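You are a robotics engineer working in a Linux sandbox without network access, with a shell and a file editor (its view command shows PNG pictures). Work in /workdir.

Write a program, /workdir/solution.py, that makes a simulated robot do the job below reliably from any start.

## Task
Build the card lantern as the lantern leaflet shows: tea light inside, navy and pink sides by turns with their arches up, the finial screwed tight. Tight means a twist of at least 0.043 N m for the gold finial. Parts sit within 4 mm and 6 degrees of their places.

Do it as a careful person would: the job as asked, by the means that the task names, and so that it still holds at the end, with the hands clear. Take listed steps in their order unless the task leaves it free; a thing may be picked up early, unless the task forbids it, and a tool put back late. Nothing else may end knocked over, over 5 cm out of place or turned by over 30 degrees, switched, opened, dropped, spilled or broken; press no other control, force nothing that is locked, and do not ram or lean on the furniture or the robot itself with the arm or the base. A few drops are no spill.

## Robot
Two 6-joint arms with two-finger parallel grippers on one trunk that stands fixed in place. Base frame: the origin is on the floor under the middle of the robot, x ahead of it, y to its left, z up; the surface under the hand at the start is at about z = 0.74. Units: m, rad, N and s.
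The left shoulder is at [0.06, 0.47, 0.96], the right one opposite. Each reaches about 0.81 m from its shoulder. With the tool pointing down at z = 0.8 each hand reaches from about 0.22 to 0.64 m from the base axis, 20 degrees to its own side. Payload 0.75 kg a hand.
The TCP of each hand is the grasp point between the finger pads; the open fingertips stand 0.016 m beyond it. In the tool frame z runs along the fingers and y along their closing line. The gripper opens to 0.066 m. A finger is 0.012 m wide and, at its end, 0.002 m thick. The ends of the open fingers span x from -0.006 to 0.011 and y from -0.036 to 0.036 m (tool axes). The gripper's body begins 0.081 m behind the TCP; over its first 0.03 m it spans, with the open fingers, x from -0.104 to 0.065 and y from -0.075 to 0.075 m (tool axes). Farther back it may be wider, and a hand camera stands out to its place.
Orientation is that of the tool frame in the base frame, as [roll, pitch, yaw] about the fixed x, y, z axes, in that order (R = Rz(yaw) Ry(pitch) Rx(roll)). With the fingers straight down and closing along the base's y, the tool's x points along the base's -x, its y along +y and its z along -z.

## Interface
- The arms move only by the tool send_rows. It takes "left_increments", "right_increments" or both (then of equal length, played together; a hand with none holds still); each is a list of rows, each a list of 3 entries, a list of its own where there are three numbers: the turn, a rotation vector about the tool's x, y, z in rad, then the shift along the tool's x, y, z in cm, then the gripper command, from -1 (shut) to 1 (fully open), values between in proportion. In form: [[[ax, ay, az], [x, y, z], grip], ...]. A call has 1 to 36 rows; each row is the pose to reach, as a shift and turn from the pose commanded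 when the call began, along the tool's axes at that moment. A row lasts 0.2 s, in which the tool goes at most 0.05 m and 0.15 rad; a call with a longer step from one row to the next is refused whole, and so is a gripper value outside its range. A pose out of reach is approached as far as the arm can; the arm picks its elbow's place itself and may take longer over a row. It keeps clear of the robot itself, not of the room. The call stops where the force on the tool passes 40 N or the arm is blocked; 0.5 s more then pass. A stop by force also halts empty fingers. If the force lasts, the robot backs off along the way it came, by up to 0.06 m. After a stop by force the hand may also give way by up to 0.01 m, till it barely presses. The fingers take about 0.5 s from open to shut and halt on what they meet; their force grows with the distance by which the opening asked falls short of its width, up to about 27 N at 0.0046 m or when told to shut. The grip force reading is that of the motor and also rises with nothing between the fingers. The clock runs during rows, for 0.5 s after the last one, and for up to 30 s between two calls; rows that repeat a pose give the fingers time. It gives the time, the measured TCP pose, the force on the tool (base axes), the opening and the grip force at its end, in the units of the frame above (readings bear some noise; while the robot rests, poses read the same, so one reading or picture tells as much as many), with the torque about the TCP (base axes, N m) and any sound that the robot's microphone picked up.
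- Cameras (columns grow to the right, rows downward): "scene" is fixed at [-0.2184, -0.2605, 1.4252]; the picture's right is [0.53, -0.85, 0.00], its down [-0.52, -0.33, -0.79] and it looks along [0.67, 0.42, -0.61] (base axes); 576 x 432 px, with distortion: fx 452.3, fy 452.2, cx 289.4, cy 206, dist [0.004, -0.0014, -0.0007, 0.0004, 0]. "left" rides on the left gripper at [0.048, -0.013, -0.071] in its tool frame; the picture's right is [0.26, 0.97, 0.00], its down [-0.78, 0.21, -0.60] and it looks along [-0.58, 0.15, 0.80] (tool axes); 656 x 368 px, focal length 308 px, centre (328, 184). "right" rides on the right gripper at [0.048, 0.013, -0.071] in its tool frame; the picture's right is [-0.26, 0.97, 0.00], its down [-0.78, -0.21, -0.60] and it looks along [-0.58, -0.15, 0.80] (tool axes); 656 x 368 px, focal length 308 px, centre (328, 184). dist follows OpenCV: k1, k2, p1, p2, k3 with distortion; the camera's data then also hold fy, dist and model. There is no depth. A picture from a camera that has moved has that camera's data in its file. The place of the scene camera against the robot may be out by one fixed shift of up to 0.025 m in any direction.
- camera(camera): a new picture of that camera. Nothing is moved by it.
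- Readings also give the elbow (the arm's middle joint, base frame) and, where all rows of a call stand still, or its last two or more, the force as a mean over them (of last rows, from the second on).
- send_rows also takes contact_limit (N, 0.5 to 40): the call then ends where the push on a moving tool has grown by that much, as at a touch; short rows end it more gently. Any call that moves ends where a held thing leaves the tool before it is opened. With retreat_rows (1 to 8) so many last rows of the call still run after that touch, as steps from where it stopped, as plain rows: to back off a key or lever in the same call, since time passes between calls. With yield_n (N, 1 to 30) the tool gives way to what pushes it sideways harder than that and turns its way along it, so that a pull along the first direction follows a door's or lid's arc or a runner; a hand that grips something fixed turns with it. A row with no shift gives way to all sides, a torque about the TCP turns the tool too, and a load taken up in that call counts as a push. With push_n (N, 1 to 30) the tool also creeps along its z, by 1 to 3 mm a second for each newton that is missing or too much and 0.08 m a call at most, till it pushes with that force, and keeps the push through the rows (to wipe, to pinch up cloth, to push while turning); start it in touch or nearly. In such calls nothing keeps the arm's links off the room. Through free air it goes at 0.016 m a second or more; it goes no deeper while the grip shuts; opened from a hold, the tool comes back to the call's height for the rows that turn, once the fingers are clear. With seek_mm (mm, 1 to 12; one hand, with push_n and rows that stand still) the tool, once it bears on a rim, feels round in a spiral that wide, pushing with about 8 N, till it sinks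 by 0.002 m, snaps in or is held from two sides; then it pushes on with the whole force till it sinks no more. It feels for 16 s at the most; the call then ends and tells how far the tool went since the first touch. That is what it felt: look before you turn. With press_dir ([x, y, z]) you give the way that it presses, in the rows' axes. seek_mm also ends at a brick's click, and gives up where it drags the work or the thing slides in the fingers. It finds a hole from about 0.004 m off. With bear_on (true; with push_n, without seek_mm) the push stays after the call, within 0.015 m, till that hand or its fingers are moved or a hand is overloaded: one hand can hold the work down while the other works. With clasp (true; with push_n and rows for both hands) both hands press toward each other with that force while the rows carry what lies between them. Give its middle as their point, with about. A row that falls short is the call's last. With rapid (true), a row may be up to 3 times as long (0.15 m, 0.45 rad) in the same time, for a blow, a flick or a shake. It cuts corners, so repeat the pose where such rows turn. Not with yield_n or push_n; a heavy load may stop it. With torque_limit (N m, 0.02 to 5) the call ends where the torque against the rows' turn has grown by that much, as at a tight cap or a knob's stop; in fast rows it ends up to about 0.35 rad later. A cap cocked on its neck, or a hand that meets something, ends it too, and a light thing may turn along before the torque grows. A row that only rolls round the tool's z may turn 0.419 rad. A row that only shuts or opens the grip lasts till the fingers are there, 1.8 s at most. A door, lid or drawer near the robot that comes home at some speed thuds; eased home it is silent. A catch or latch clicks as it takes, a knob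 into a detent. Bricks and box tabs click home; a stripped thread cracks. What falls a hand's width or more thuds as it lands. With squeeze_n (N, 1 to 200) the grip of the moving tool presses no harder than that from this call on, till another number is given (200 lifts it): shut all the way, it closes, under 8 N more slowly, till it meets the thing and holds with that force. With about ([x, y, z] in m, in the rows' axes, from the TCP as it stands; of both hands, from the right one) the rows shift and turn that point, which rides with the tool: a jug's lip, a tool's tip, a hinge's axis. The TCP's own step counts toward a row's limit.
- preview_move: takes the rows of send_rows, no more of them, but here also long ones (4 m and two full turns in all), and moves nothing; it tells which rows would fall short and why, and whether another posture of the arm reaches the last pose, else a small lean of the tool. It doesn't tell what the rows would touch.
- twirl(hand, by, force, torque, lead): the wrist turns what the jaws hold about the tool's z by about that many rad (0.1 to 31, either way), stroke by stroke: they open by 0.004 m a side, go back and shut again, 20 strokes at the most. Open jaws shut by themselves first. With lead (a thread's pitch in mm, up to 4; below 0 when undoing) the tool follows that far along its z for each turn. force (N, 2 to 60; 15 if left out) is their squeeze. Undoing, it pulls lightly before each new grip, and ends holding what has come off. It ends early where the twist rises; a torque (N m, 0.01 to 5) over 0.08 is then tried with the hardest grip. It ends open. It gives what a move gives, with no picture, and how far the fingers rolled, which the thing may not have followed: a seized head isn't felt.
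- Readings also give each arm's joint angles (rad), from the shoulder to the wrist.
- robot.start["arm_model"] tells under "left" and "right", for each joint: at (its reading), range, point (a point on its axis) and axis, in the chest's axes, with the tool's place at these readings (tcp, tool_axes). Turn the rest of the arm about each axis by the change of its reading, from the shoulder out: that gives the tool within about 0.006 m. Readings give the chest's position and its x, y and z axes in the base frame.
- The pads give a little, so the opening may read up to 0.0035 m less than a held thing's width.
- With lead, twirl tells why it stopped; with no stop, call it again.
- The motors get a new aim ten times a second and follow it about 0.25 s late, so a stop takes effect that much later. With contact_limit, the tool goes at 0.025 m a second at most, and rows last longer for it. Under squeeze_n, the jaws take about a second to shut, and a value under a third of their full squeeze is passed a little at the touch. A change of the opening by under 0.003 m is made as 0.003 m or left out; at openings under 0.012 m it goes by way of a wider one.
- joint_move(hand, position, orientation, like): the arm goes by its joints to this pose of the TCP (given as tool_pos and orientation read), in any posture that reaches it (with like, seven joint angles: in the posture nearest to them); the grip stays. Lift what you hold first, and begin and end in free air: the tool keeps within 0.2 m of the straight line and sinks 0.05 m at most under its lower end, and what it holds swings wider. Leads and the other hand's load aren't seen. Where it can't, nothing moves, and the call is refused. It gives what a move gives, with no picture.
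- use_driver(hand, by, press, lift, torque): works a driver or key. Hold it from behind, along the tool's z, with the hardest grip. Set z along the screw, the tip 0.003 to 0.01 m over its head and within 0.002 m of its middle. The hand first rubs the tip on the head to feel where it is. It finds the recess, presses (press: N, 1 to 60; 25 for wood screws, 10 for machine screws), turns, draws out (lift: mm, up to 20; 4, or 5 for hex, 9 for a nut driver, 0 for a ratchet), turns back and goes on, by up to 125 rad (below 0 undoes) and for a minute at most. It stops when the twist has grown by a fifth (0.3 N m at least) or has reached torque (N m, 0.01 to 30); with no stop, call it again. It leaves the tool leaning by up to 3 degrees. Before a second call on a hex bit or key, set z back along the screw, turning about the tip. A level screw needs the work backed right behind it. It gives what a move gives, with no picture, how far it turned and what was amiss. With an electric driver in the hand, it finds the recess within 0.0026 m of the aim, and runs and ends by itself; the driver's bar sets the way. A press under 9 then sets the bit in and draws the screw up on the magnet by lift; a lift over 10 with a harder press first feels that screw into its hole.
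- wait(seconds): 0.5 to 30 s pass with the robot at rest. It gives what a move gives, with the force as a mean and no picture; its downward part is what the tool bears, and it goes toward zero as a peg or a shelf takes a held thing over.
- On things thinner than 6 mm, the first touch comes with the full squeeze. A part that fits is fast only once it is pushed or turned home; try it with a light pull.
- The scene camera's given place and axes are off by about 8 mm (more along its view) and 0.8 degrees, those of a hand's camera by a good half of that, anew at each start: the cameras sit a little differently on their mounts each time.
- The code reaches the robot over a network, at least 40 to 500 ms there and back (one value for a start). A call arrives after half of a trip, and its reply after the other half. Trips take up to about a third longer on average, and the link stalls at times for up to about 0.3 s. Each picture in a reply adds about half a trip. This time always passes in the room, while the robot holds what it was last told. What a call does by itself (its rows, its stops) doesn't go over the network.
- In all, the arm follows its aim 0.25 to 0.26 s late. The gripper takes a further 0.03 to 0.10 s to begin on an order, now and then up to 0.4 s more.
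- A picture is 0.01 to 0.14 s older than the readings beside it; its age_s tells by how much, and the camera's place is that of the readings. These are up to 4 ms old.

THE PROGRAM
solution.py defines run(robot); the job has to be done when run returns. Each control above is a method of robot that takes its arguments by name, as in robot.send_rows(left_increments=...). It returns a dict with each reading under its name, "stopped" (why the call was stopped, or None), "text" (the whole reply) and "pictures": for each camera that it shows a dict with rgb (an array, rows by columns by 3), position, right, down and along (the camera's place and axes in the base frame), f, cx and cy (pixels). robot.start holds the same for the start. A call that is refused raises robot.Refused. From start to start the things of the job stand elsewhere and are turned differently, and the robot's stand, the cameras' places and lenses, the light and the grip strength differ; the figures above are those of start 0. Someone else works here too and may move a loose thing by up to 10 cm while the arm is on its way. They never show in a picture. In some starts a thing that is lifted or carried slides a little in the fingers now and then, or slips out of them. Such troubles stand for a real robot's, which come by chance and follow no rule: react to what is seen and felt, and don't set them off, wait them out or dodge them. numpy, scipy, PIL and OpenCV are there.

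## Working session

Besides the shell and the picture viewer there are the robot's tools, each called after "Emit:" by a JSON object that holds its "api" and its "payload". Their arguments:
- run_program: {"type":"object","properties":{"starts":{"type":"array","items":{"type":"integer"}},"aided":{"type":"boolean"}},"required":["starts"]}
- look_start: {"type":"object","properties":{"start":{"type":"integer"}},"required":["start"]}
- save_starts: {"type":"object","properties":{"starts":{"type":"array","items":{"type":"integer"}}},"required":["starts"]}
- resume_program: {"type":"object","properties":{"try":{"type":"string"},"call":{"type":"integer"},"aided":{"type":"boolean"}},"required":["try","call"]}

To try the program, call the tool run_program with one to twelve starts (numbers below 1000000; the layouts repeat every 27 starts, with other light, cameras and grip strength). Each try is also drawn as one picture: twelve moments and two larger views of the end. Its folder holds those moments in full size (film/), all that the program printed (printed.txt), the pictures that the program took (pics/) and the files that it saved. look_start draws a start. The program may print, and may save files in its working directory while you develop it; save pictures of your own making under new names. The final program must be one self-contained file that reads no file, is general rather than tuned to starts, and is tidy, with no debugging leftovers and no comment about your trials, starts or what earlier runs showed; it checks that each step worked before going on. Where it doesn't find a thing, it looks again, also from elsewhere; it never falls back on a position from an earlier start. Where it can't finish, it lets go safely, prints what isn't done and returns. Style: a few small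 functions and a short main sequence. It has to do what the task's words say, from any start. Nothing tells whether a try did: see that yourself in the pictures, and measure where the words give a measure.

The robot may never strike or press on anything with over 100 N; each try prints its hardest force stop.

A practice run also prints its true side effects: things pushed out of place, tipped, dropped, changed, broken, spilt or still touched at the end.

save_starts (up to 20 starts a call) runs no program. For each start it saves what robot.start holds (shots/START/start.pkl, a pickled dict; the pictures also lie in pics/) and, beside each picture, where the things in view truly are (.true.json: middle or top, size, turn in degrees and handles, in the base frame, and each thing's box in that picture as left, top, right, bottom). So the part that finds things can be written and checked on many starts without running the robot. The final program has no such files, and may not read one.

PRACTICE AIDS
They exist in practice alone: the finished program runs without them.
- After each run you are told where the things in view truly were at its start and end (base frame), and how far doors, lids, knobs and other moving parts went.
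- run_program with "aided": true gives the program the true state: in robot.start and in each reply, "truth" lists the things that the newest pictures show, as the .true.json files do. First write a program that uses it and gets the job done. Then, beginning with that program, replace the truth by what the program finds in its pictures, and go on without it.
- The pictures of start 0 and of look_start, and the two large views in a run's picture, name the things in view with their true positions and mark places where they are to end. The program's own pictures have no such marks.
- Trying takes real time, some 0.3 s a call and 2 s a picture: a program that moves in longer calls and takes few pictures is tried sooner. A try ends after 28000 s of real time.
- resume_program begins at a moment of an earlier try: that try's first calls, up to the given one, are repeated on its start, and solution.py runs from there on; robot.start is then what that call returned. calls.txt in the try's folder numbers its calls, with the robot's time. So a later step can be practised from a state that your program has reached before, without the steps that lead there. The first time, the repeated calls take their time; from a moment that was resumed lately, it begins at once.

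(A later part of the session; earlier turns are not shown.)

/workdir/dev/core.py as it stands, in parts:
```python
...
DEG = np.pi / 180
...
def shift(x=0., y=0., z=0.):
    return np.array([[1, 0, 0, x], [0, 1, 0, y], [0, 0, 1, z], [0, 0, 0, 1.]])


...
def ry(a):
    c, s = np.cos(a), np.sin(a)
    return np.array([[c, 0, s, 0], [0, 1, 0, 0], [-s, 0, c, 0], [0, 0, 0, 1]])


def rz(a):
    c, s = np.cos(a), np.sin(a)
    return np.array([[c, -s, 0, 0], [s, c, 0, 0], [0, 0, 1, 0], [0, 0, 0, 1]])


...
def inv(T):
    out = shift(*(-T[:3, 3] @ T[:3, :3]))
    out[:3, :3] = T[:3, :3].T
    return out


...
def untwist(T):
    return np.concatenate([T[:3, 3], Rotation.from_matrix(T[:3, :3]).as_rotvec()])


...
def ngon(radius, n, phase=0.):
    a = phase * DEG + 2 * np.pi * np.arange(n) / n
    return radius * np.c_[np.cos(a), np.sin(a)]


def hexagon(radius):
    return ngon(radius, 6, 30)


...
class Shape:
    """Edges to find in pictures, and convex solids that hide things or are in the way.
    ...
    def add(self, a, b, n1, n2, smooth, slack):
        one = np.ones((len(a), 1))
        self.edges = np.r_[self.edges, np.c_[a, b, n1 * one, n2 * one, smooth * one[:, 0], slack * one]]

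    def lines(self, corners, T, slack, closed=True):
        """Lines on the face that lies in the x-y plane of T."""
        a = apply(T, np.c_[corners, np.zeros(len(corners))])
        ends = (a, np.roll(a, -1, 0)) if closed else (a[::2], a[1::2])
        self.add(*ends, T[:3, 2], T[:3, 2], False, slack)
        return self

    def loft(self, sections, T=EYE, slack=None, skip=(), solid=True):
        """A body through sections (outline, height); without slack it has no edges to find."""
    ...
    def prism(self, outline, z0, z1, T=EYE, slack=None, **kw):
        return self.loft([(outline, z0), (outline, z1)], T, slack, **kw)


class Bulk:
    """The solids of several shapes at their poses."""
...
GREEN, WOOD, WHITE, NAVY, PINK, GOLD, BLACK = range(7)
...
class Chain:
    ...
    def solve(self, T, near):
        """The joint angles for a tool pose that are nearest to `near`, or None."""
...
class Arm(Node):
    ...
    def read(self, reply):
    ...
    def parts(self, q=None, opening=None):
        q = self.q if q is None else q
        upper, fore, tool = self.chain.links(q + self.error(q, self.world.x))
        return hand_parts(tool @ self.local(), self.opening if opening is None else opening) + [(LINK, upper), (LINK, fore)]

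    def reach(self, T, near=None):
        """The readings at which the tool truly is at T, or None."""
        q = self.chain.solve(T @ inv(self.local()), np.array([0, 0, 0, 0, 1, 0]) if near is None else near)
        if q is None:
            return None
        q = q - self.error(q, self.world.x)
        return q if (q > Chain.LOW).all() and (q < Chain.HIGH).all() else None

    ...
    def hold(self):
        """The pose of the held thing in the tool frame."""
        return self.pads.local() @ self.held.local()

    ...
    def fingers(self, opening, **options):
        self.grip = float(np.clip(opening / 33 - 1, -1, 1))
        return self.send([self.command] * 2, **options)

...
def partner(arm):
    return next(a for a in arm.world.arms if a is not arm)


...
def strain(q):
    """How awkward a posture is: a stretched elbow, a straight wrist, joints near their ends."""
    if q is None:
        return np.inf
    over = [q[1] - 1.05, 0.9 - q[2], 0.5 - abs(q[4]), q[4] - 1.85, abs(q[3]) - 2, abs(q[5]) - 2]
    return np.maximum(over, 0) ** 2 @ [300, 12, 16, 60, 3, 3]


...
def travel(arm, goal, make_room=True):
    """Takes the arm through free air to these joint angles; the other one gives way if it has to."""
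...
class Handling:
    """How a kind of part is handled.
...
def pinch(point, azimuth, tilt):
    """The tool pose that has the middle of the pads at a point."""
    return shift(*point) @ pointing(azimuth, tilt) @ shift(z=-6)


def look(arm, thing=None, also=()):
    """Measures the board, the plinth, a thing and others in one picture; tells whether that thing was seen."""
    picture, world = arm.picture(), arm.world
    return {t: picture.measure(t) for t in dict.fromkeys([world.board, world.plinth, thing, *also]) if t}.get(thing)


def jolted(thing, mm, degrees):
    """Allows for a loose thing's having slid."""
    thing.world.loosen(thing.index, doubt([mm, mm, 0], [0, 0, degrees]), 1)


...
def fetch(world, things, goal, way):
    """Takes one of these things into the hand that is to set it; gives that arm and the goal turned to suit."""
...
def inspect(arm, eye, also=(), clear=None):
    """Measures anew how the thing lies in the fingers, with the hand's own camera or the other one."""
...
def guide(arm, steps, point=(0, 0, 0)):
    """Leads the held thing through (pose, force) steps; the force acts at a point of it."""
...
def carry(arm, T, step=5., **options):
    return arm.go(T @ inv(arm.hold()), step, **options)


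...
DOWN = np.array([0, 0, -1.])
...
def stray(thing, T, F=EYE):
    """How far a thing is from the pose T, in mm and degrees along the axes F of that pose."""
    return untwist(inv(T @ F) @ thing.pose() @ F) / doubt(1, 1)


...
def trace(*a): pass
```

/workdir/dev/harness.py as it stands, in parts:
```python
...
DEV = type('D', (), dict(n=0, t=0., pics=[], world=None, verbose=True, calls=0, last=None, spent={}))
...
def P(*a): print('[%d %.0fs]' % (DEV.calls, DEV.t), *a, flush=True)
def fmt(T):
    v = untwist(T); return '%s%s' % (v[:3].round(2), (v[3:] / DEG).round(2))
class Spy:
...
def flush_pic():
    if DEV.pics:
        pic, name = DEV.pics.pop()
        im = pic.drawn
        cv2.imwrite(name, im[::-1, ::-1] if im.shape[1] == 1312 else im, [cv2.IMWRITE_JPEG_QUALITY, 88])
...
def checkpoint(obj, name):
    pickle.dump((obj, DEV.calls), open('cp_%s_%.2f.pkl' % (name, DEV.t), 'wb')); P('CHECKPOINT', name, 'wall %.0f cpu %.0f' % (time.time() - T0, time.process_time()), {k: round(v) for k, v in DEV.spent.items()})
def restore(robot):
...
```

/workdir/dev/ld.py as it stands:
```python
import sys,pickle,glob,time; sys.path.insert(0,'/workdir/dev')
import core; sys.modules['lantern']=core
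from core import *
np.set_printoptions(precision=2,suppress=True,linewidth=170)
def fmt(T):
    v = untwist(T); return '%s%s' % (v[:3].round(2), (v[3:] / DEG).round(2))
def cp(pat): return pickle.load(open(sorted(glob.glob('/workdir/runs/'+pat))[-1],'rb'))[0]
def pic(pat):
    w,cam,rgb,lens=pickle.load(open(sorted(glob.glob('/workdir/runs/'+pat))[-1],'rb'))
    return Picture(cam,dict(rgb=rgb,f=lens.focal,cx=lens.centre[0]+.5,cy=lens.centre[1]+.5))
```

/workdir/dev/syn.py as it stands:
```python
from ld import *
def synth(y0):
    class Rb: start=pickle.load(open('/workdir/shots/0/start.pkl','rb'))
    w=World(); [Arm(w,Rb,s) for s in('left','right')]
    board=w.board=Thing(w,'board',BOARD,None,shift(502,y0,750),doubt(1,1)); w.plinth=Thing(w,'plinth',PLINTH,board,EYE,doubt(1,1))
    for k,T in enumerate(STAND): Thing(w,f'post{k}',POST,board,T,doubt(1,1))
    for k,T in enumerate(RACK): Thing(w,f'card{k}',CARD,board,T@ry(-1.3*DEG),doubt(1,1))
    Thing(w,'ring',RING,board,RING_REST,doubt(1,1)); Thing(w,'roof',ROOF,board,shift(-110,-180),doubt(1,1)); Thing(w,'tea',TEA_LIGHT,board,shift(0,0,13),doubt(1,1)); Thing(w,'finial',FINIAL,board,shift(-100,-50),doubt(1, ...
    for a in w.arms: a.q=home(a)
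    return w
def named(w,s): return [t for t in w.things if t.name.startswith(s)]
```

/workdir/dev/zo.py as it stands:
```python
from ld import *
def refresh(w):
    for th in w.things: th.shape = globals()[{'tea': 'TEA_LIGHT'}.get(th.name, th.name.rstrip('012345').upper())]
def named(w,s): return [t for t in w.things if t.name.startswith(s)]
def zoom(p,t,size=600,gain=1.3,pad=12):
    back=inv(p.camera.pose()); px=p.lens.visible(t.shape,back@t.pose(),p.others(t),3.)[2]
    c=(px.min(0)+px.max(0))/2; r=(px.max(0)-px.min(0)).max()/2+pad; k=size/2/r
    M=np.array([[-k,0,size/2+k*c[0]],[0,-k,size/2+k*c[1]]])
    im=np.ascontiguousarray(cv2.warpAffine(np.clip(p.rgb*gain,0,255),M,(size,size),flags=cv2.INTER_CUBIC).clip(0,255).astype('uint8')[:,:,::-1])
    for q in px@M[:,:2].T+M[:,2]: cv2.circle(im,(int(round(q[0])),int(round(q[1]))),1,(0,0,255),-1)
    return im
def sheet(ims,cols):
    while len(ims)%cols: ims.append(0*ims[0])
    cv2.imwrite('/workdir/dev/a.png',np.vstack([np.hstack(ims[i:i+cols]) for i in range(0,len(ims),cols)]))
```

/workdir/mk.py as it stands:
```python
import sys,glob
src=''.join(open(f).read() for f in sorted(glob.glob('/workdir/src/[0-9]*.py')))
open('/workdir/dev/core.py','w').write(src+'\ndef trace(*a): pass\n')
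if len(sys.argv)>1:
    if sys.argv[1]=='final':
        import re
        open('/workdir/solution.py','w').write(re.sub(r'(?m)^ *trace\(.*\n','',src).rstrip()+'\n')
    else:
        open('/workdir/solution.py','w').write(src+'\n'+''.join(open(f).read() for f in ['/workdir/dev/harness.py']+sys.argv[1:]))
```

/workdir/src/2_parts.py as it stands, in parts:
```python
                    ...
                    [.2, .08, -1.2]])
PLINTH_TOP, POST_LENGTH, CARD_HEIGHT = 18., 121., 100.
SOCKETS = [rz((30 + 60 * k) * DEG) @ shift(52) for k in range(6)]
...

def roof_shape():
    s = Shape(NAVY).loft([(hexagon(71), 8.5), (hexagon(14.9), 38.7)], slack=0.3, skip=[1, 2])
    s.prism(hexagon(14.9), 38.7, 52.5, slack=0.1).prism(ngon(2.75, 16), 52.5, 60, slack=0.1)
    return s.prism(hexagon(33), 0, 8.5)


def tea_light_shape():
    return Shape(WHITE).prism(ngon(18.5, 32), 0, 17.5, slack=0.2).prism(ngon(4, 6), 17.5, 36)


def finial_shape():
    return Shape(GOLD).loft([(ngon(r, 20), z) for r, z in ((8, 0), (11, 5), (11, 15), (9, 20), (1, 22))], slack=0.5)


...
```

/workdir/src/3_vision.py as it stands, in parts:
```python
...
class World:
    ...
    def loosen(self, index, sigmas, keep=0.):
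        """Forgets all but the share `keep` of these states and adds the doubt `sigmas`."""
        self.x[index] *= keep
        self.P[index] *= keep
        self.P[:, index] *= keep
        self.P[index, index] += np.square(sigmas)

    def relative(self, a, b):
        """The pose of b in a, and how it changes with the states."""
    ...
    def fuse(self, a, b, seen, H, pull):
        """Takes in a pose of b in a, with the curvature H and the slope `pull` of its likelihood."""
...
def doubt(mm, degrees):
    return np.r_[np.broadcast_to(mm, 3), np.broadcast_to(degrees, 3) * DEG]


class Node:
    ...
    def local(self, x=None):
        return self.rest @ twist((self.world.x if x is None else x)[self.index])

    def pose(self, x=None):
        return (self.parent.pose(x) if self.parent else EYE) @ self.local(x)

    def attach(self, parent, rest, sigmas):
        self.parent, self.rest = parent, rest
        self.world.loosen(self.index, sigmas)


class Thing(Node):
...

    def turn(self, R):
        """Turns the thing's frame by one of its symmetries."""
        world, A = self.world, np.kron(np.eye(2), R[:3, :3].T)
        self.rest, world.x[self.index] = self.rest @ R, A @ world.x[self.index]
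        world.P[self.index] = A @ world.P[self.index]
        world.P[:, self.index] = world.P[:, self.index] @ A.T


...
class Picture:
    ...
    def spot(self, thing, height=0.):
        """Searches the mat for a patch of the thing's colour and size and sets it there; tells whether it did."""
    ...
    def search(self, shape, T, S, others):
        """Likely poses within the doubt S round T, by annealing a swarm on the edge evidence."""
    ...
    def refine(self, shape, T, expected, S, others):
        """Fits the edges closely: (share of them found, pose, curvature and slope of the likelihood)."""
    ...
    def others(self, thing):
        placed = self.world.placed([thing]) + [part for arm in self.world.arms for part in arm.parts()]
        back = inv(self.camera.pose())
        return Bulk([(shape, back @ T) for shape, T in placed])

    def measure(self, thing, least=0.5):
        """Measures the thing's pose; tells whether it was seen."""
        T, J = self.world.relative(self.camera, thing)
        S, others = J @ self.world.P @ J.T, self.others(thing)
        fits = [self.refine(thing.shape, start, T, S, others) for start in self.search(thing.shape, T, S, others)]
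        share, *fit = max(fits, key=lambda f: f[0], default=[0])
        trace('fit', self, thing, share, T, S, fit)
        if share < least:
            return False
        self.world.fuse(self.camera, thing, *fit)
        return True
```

View /workdir/dev/a.png

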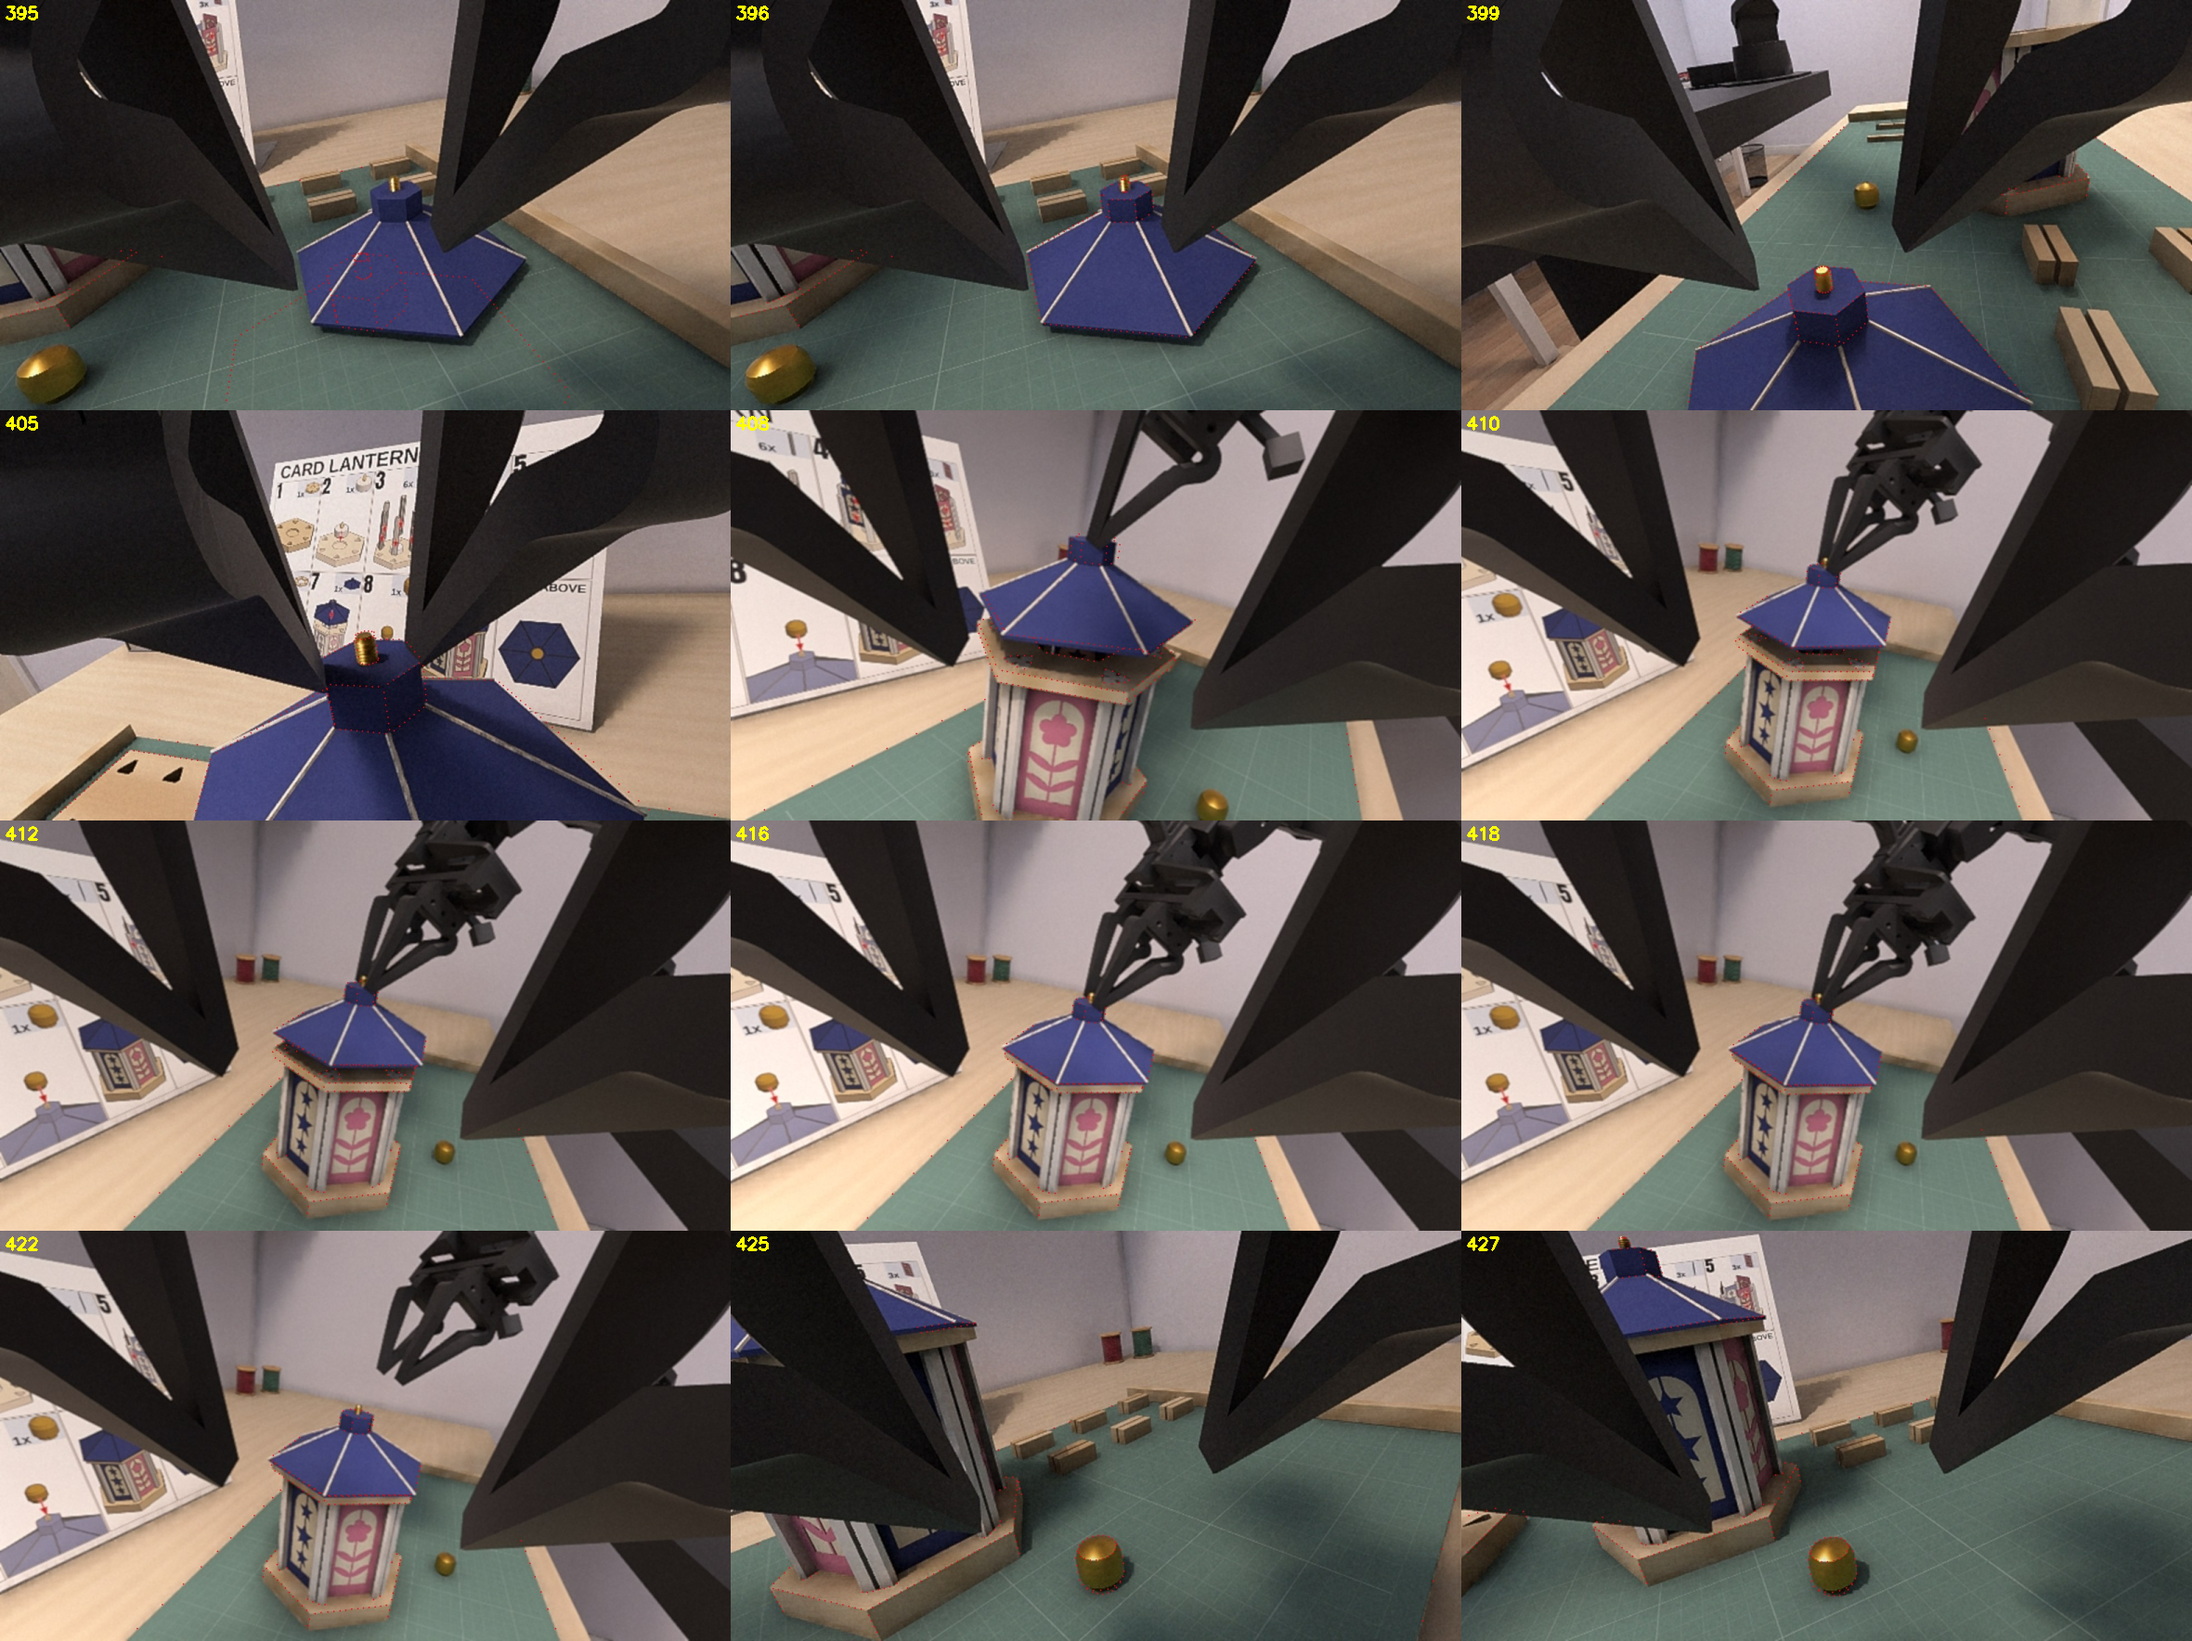

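```bash
cd /workdir/dev && cat > c5.py <<'E'
from zo import *
ims=[]
for f,ns in[('034*/v0425',('finial',)),('034*/v0427',('finial','roof')),('034*/v0399',('finial','roof')),('034*/v0422',('roof',))]:
    p=pic(f+'.pkl'); w=p.world; refresh(w); p.measure(w.board); p.measure(w.plinth)
    for n in ns:
        t=named(w,n)[0]; p.measure(t,.3); ims.append(zoom(p,t,640,1.5))
sheet(ims,3)
E
python c5.py
```

```text
(no output)
```

View /workdir/dev/a.png

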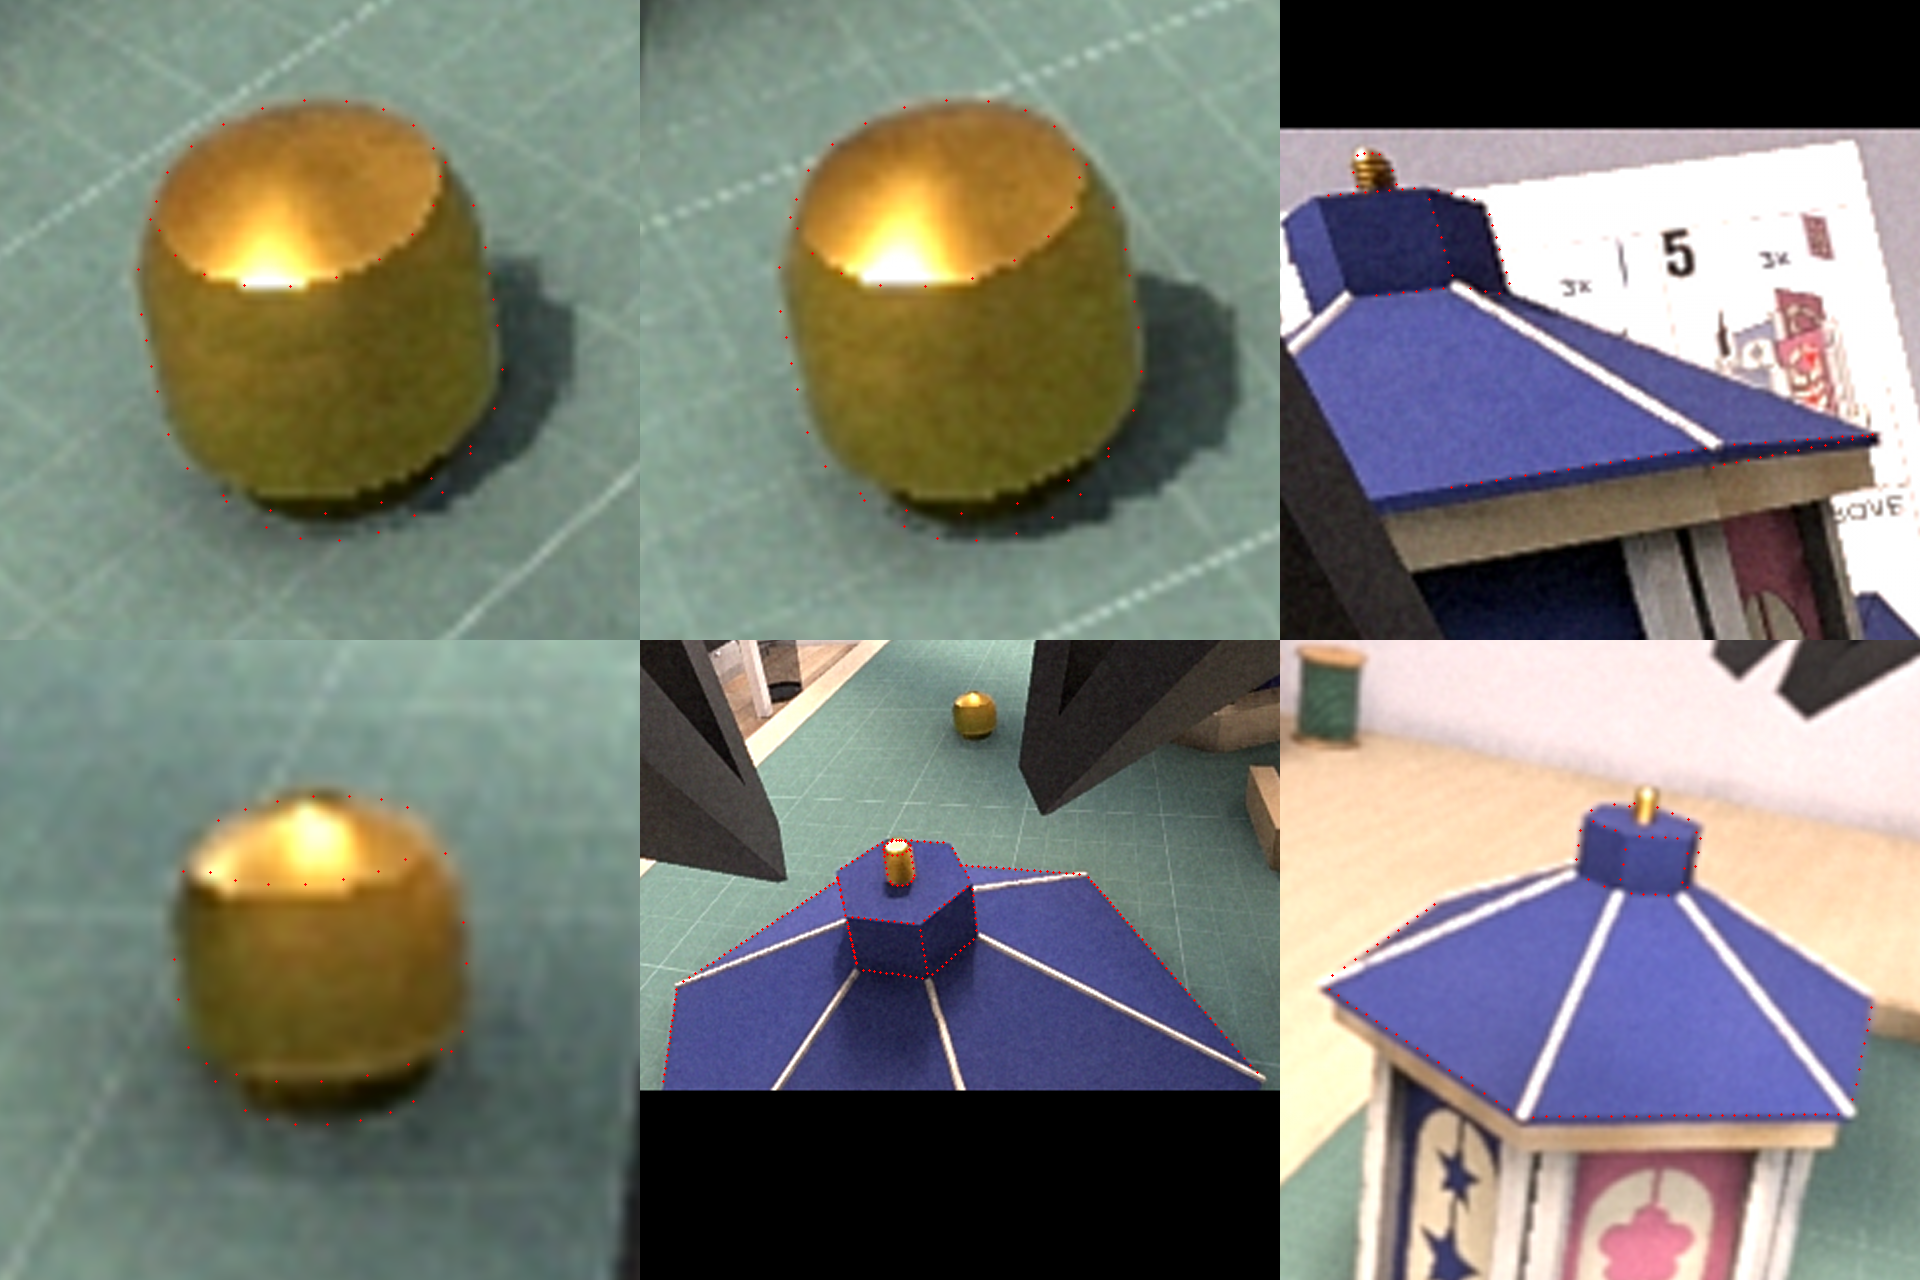

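```bash
cd /workdir/dev && cat > c6.py <<'E'
from zo import *
def fin(p):
    r0,r1,z1,r2,z2,z3,r3,z4,z5=p
    return Shape(GOLD).loft([(ngon(r,20),z) for r,z in((r0,0),(r1,z1),(r2,z2),(r2,z3),(r3,z4),(.5,z5))],slack=.1,skip=[5])
def roof(p):
    R,za,zb,rb,z0,z1,rs,zs,hw,up=p
    s=Shape(NAVY).loft([(hexagon(R),za),(hexagon(R),zb),(hexagon(rb),z0)],slack=.1,skip=[2,3,4])
    s.prism(hexagon(rb),z0,z1,slack=.1).prism(ngon(rs,12),z1,zs,slack=.2)
    sl=np.arctan2(z0-zb,R-rb); L=np.hypot(z0-zb,R-rb)
    for k in range(6): s.lines([[x,y] for y in(-hw,hw) for x in(2,L-2)],rz((30+60*k)*DEG)@shift(rb,0,z0)@ry(sl)@shift(z=up),.15,closed=False)
    return s
def fit(name,make,p,files,steps):
    data=[]
    for f in files:
        q=pic(f+'.pkl'); w=q.world; refresh(w); q.measure(w.board); q.measure(w.plinth); t=named(w,name)[0]
        if '395' in f: q.spot(t)
        q.measure(t,.3); T,J=w.relative(q.camera,t); S=J@w.P@J.T+np.diag(doubt([1,1,.05] if t.parent is w.board else 1,.05 if name=='finial' else .3)**2)
        data.append((q,T,S,q.others(t),t))
    def score(p,show=False):
        sh=make(p); v=[q.refine(sh,T,T,S,o) for q,T,S,o,t in data]
        if show: print(np.round([x[0] for x in v],2),[fmt(inv(d[1])@x[1]) for d,x in zip(data,v)])
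        return np.mean([x[0] for x in v])
    p=np.array(p,float); best=score(p,True)
    for st in steps:
        for i in range(len(p)):
            for sg in(1,-1):
                while True:
                    c=p.copy(); c[i]+=sg*st; s=score(c)
                    if s>best+1e-3: p,best=c,s
                    else: break
        print(st,p,best)
    score(p,True); ims=[]
    for q,T,S,o,t in data:
        t.shape=make(p); q.world.loosen(t.index,doubt([1,1,.05 if t.parent is q.world.board else 1],.05),1); q.measure(t,.2); ims.append(zoom(q,t,400,1.5))
    return ims
a=fit('finial',fin,[7,10,4.5,11,7,15,9.3,19.5,22],['034*/v0425','034*/v0427','034*/v0429','034*/v0399','034*/v0395','024*/v0023'],[.5,.25,.25,.12])
b=fit('roof',roof,[71,7,8.8,14.9,38.7,52.5,2.9,60,.8,.3],['034*/v0427','034*/v0399','034*/v0395','034*/v0422','034*/v0425','034*/v0412'],[.4,.2,.2,.1])
sheet(a+b,4)
E
time python c6.py
```

```text
[0.78 0.74 0.77 0.71 0.7  0.58] ['[ 0.1  -0.06  0.17][0.16 0.26 0.51]', '[-0.07 -0.21  0.17][-0.01  0.26 -0.03]', '[ 0.25 -0.    0.06][ 0.1   0.23 -0.72]', '[ 0.17 -0.2  -0.28][-0.14 -0.1   0.06]', '[ 0.77  0.66 -0.36][-0.12  0.26  9.86]', '[-0.86  1.01  0.36][ 0.02  0.23 -0.96]']
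0.5 [ 7.5 10.5  5.  11.   7.  15.   9.3 19.5 22. ] 0.7543866793940627
0.25 [ 7.5  11.    5.25 11.    7.   15.25  9.05 19.25 22.  ] 0.8367138484660049
0.25 [ 7.5  11.    5.25 11.    7.   15.25  9.05 19.25 22.  ] 0.8367138484660049
0.12 [ 7.62 11.    5.25 10.88  7.12 15.25  9.05 19.25 22.  ] 0.8446323403917217
[0.92 0.91 0.93 0.73 0.87 0.69] ['[ 0.62 -0.48  0.12][-0.01  0.04  0.39]', '[ 0.49 -0.48  0.19][0.06 0.09 0.65]', '[ 0.62 -0.33  0.12][0.03 0.08 0.28]', '[ 0.1   0.19 -0.25][-0.08 -0.09 -1.16]', '[ 0.9   0.79 -0.11][-0.02 -0.    5.09]', '[-0.31  0.25  0.05][-0.03  0.12  0.3 ]']
[0.81 0.69 0.76 0.7  0.65 0.64] ['[-0.41 -0.43 -0.05][ 0.35 -0.    0.12]', '[-0.06 -0.22 -0.08][-0.2   0.06  0.08]', '[ 0.63  0.22 -0.23][ 0.08 -0.02  0.12]', '[-0.22  0.07  0.05][-0.02  0.04  0.07]', '[-0.07 -0.01 -0.33][ 0.08 -0.02 -0.04]', '[ 0.24 -0.23 -0.12][-0.1   0.15  0.15]']
0.4 [70.6  6.6  8.8 14.9 38.7 52.5  2.9 60.   1.2  0.3] 0.7663522305877143
0.2 [70.6  6.6  8.8 14.9 38.7 52.5  2.9 60.   1.   0.3] 0.7706358267563074
0.2 [70.6  6.6  8.8 14.9 38.7 52.5  2.9 60.2  1.   0.3] 0.7718743548557528
0.1 [70.6  6.6  8.8 14.9 38.7 52.5  2.9 60.2  1.   0.3] 0.7718743548557528
[0.92 0.64 0.74 0.8  0.82 0.72] ['[-0.31 -0.2  -0.04][0.2  0.12 0.12]', '[-0.12 -0.45  0.24][-0.05  0.02  0.12]', '[ 0.14  0.1  -0.04][0.03 0.05 0.2 ]', '[-1.22  0.4   0.37][ 0.   -0.01  0.19]', '[-0.23  0.14 -0.14][ 0.07  0.15 -0.03]', '[-0.58 -0.07  0.16][-0.26 -0.08  0.39]']
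real	0m34.644s
user	0m45.913s
sys	0m0.715s
```

View /workdir/dev/a.png

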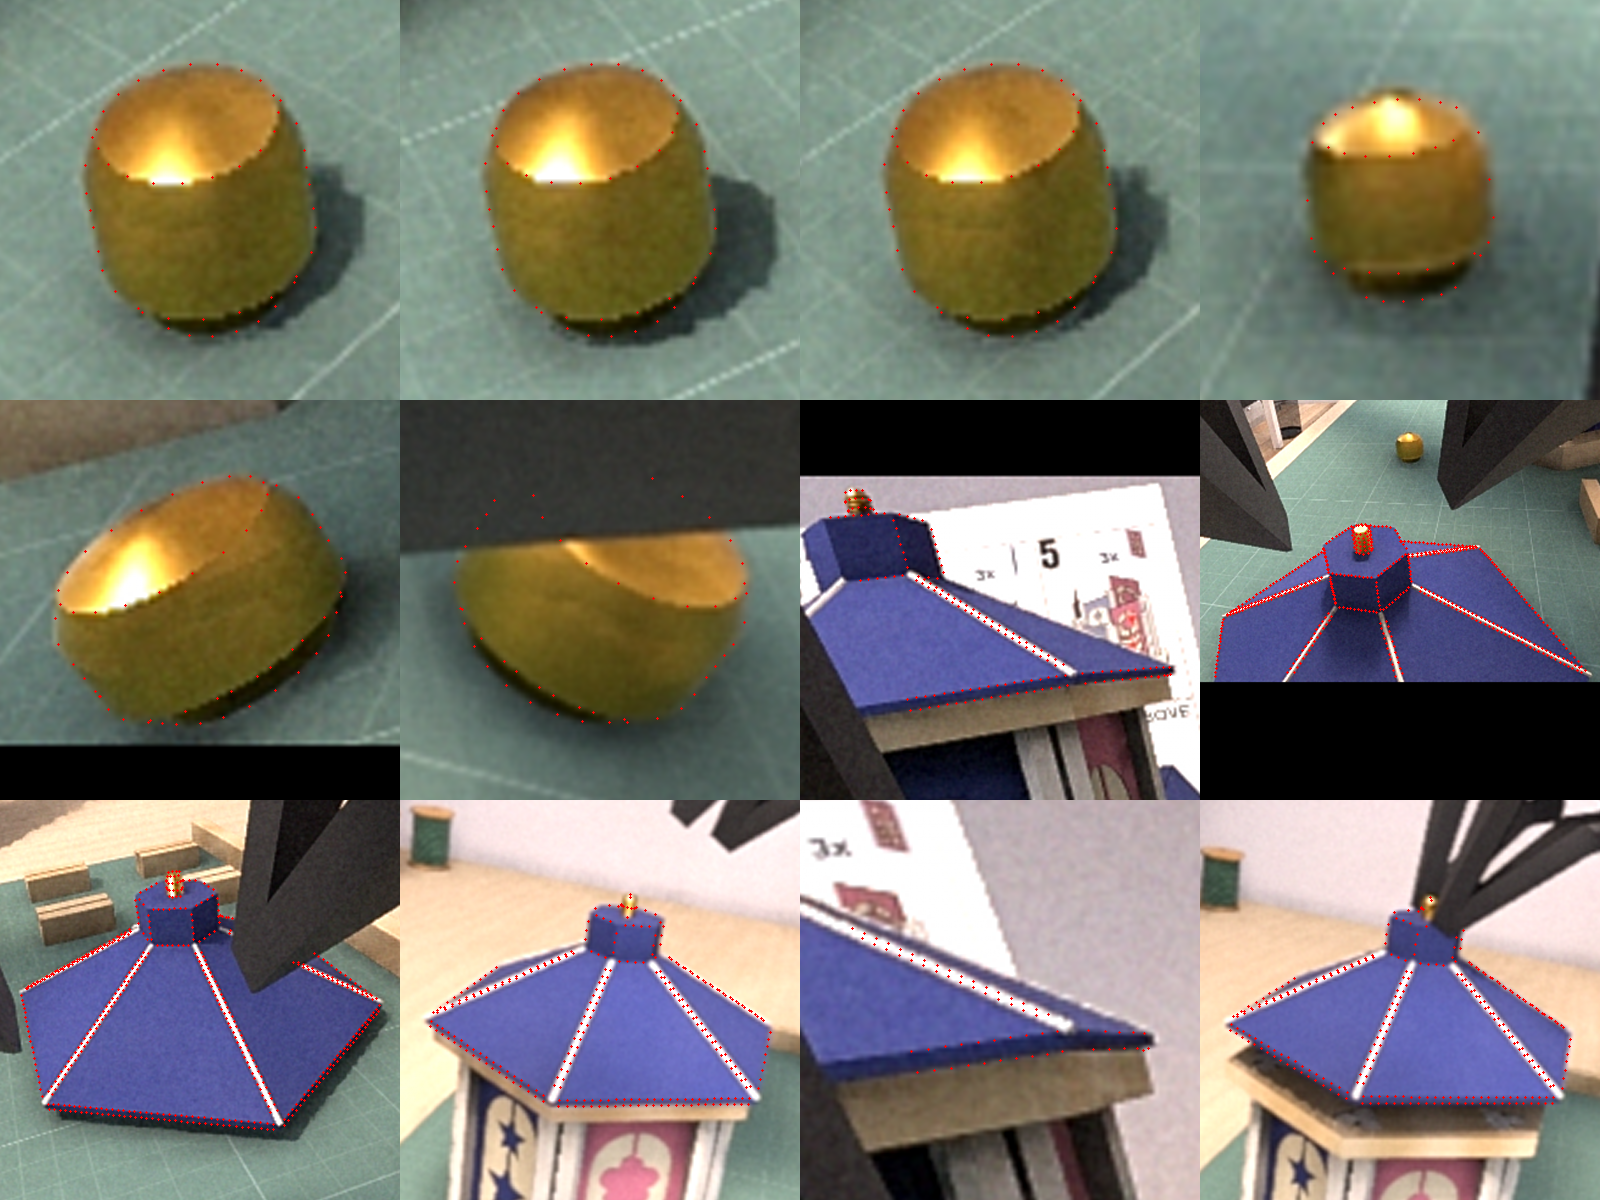

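```bash
cd /workdir && python - <<'E'
p='src/2_parts.py'; s=open(p).read()
a=s.index('def roof_shape'); b=s.index('def tea_light_shape')
s=s[:a]+'''def roof_shape():
    s = Shape(NAVY).loft([(hexagon(70.8), 6.9), (hexagon(70.8), 8.8), (hexagon(14.9), 38.7)], slack=0.15, skip=[2, 3, 4])
    s.prism(hexagon(14.9), 38.7, BOSS_TOP, slack=0.1).prism(ngon(2.9, 12), BOSS_TOP, STUD_TOP, slack=0.2)
    for k in range(6):
        s.lines([[x, y] for y in (-1, 1) for x in (2, 61)], rz((30 + 60 * k) * DEG) @ shift(14.9, 0, 39) @ ry(28.1 * DEG),
                0.3, closed=False)
    return s.prism(hexagon(33), 0, 6.9)


'''+s[b:]
s=s.replace("((8, 0), (11, 5), (11, 15), (9, 20), (1, 22))], slack=0.5)","((7.6, 0), (11, 5.2), (11, 15.2), (9, 19.2), (0.5, 22))],\n                            slack=0.15, skip=[4])")
s=s.replace("PLINTH_TOP, POST_LENGTH, CARD_HEIGHT = 18., 121., 100.","PLINTH_TOP, POST_LENGTH, CARD_HEIGHT, BOSS_TOP, STUD_TOP = 18., 121., 100., 52.5, 60.")
open(p,'w').write(s)
E
python mk.py; cd dev; cat > f1.py <<'E'
from syn import *
for y0 in(-90,-40,10,60,110):
    w=synth(y0)
    for arm in w.arms:
        out=[]
        for t in(0,10,20,30,40,50,60,70):
            az=np.arange(-180,180,5); st=np.array([strain(arm.reach(w.plinth.pose()@pinch((0,0,118+52.5+16),a,t))) for a in az])
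            out.append('%d:%d/%d'%(t,5*(st<1).sum(),5*(st<3).sum()))
        print(y0,arm.side,*out)
w=synth(10); arm=w.arms[0]
for t in(50,65):
  for a in range(20,-120,-10):
    q=arm.reach(w.plinth.pose()@pinch((0,0,186),a,t)); print(t,a,q,q is not None and round(strain(q),1))
E
python f1.py
```

```text
-90 left 0:0/0 10:0/0 20:0/0 30:0/0 40:0/30 50:60/70 60:65/85 70:70/90
-90 right 0:0/0 10:115/155 20:150/165 30:155/170 40:165/170 50:150/170 60:140/170 70:165/165
-40 left 0:0/0 10:0/0 20:0/0 30:10/50 40:75/90 50:95/105 60:80/115 70:100/115
-40 right 0:0/0 10:0/0 20:85/105 30:120/135 40:135/145 50:135/145 60:120/145 70:145/150
10 left 0:0/0 10:0/0 20:15/60 30:95/105 40:115/125 50:125/135 60:105/130 70:135/135
10 right 0:0/0 10:0/0 20:0/0 30:70/90 40:100/110 50:110/120 60:100/120 70:125/130
60 left 0:0/0 10:0/80 20:115/130 30:140/150 40:145/150 50:140/160 60:130/160 70:150/160
60 right 0:0/0 10:0/0 20:0/0 30:0/0 40:55/75 50:85/95 60:75/105 70:90/105
110 left 0:0/300 10:160/195 20:170/185 30:175/185 40:175/185 50:155/180 60:155/180 70:175/175
110 right 0:0/0 10:0/0 20:0/0 30:0/0 40:0/0 50:40/50 60:70/70 70:60/80
50 20 [-1.05  1.08  0.43  0.86  1.48 -1.41] 2.9
50 10 [-1.04  0.87  0.83  0.87  1.21 -1.44] 0.1
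50 0 [-1.02  0.75  1.05  0.89  1.   -1.39] 0.0
50 -10 [-0.99  0.67  1.21  0.88  0.8  -1.3 ] 0.0
50 -20 [-0.94  0.61  1.32  0.84  0.61 -1.15] 0.0
50 -30 [-0.9   0.56  1.39  0.71  0.44 -0.9 ] 0.1
50 -40 [-0.84  0.54  1.43  0.36  0.32 -0.43] 0.5
50 -50 [-0.78  0.54  1.44 -0.23  0.3   0.28] 0.6
50 -60 [-0.73  0.56  1.41 -0.65  0.41  0.82] 0.1
50 -70 [-0.68  0.59  1.34 -0.82  0.57  1.11] 0.0
50 -80 [-0.63  0.65  1.24 -0.88  0.76  1.27] 0.0
50 -90 [-0.6   0.73  1.09 -0.89  0.95  1.37] 0.0
50 -100 [-0.58  0.84  0.89 -0.88  1.16  1.43] 0.0
50 -110 [-0.56  1.01  0.56 -0.86  1.41  1.44] 1.4
65 20 [-1.1   1.05  0.64  1.15  1.41 -1.63] 0.8
65 10 [-1.09  0.87  0.98  1.21  1.18 -1.71] 0.0
65 0 [-1.06  0.75  1.21  1.3   0.97 -1.76] 0.0
65 -10 [-1.03  0.67  1.38  1.42  0.76 -1.81] 0.0
65 -20 [-0.98  0.6   1.5   1.58  0.56 -1.88] 0.0
65 -30 [-0.92  0.55  1.58 -1.31 -0.37  1.12] 0.3
65 -40 [-0.85  0.53  1.63 -0.76 -0.2   0.69] 1.4
65 -50 [-0.78  0.53  1.63  0.52 -0.17 -0.48] 1.7
65 -60 [-0.71  0.55  1.6   1.23 -0.33 -1.06] 0.5
65 -70 [-0.65  0.59  1.52 -1.62  0.52  1.9 ] 0.0
65 -80 [-0.59  0.65  1.41 -1.45  0.72  1.82] 0.0
65 -90 [-0.55  0.73  1.25 -1.32  0.92  1.77] 0.0
65 -100 [-0.53  0.84  1.04 -1.23  1.13  1.73] 0.0
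65 -110 [-0.51  1.    0.74 -1.16  1.35  1.65] 0.3
```

```bash
cd /workdir
python - <<'E'
p='/workdir/src/3_vision.py'; s=open(p).read()
a=s.index('    def measure(')
s=s[:a]+'''    def fit(self, thing):
        T, J = self.world.relative(self.camera, thing)
        S, others = J @ self.world.P @ J.T, self.others(thing)
        fits = [self.refine(thing.shape, start, T, S, others) for start in self.search(thing.shape, T, S, others)]
        share, *fit = max(fits, key=lambda f: f[0], default=[0])
        trace('fit', self, thing, share, T, S, fit)
        return share, fit

    def measure(self, thing, least=0.5):
        """Measures the thing's pose, which may also have slid unnoticed; tells whether it was seen."""
        world, (share, fit) = self.world, self.fit(thing)
        if 0 < share < 0.75 and thing.leeway():
            before = world.P
            world.loosen(*thing.leeway(), 1)
            wider = self.fit(thing)
            if wider[0] > max(share + 0.1, least + 0.1):
                share, fit = wider
            else:
                world.P = before
        if share >= least:
            world.fuse(self.camera, thing, *fit)
        return share >= least
'''
s=s.replace('''        self.x[index] *= keep
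''','''        self.P = self.P.copy()
        self.x[index] *= keep
''')
s=s.replace('''    def turn(self, R):''','''    def leeway(self):
        """The states by which it can slide, in the fingers or on the board, and how far."""
        if self.parent is self.world.board:
            return self.index, doubt([7, 7, 0], [0, 0, 6])
        return next(((arm.pads.index, doubt([5, 0.2, 5], [1, 6, 1])) for arm in self.world.arms if arm.held is self), None)

    def turn(self, R):''')
open(p,'w').write(s)
E
cat > dev/e7.py <<'E'
def deep(point,az,tilt):
    return pinch(np.add(point,[0,0,10*np.cos(tilt*DEG)+5.5*np.sin(tilt*DEG)]),az,tilt)
BY_THE_BARREL=Handling([(deep((0,0,3),0,t)@shift(z=-1),0.05*abs(t-40)) for t in(30,40,50,60)],18,22,40,30,(0,25))
def mom(arm):
    r=DEV.last; return 'Mz %.3f F %s grip %.1f/%.1f roll %.1f'%(np.dot(r[arm.side+'_moment'],arm.pose()[:3,2]),r[arm.side+'_contact_force'],arm.opening,r[arm.side+'_grip_force'],1000*(arm.q-arm.chain.solve(arm.command,arm.q))[5])
def set_finial(arm,goal):
    w,fin,eye=arm.world,arm.held,partner(arm)
    at=lambda a,h:w.roof.pose()@inv(w.roof.rest)@goal@shift(z=h)@rz(a*DEG)
    az=[a for a in range(-180,180,5) if strain(arm.reach(at(a,4)@inv(arm.hold())))<1]
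    a0,a1=max(az),min(az); P('az',a0,a1,len(az))
    travel(arm,arm.reach(at(a0,22)@inv(arm.hold())))
    inspect(arm,arm,[w.roof]); P('own',stray(fin,at(a0,0)))
    clear=Bulk([part for a in az[::3] for part in arm.parts(arm.reach(at(a,4)@inv(arm.hold())))])
    inspect(arm,eye,[w.roof],clear); P('eye',stray(fin,at(a0,0)))
    carry(arm,at(a0,14),3)
    def watch(tag,a,own=False):
        jolted(w.plinth,.5,.5); w.loosen(w.roof.index,doubt([1,1,.3],[.3,.3,1]),1); w.loosen(arm.pads.index,doubt(.3,[.2,1,.2]),1)
        if own: look(arm,fin,[w.roof])
        look(eye,fin,[w.roof]); P(tag,stray(fin,at(a,0)),fmt(w.roof.local()@inv(w.roof.rest)),fmt(w.plinth.local()))
        return stray(fin,at(a,0))
    watch('hover',a0,1); checkpoint(w,'finhover')
    for h in(12,10.5): carry(arm,at(a0,h),1); P('near',stray(fin,at(a0,0)))
    guide(arm,[(at(a0,h),DOWN*(h<8)) for h in(9.5,8.5,7.5,6.5,6.5)])
    watch('touch',a0,1)
    guide(arm,[(at(a0,6.5)@shift(*xy),DOWN) for xy in np.r_[ngon(1.5,10),ngon(1.5,10)[:1],[[0,0]]]])
    h=watch('stir',a0,1)[2]
    for k in range(3):
        guide(arm,[(at(a,h-1),1.5*DOWN) for a in np.linspace(a0,a1,int((a0-a1)/7)+1)]); P(mom(arm))
        h=watch('turned',a1,1)[2]
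        arm.fingers(36)
        guide(arm,[(at(a,h),0*DOWN) for a in np.linspace(a1,a0,int((a0-a1)/7.5)+1)]); P('back',stray(fin,at(a0,h)))
        arm.fingers(0); P(mom(arm))
def run(robot):
    robot=Spy(robot); w=restore(robot)
    try:
        L,R=w.arms; L.robot=R.robot=robot
        w.roof.attach(w.plinth,inv(w.plinth.pose())@w.roof.pose(),doubt(.5,.3)); w.roof.attach(w.plinth,shift(z=118)@rz(np.round(untwist(w.roof.rest)[5]/60/DEG)*60*DEG),doubt(.7,.3))
        arm,goal=fetch(w,[w.finial],shift(z=118+BOSS_TOP),BY_THE_BARREL); set_finial(arm,goal)
        checkpoint(w,'fin')
    finally: flush_pic()
E
python mk.py dev/e0.py dev/e7.py
```

```text
(no output)
```

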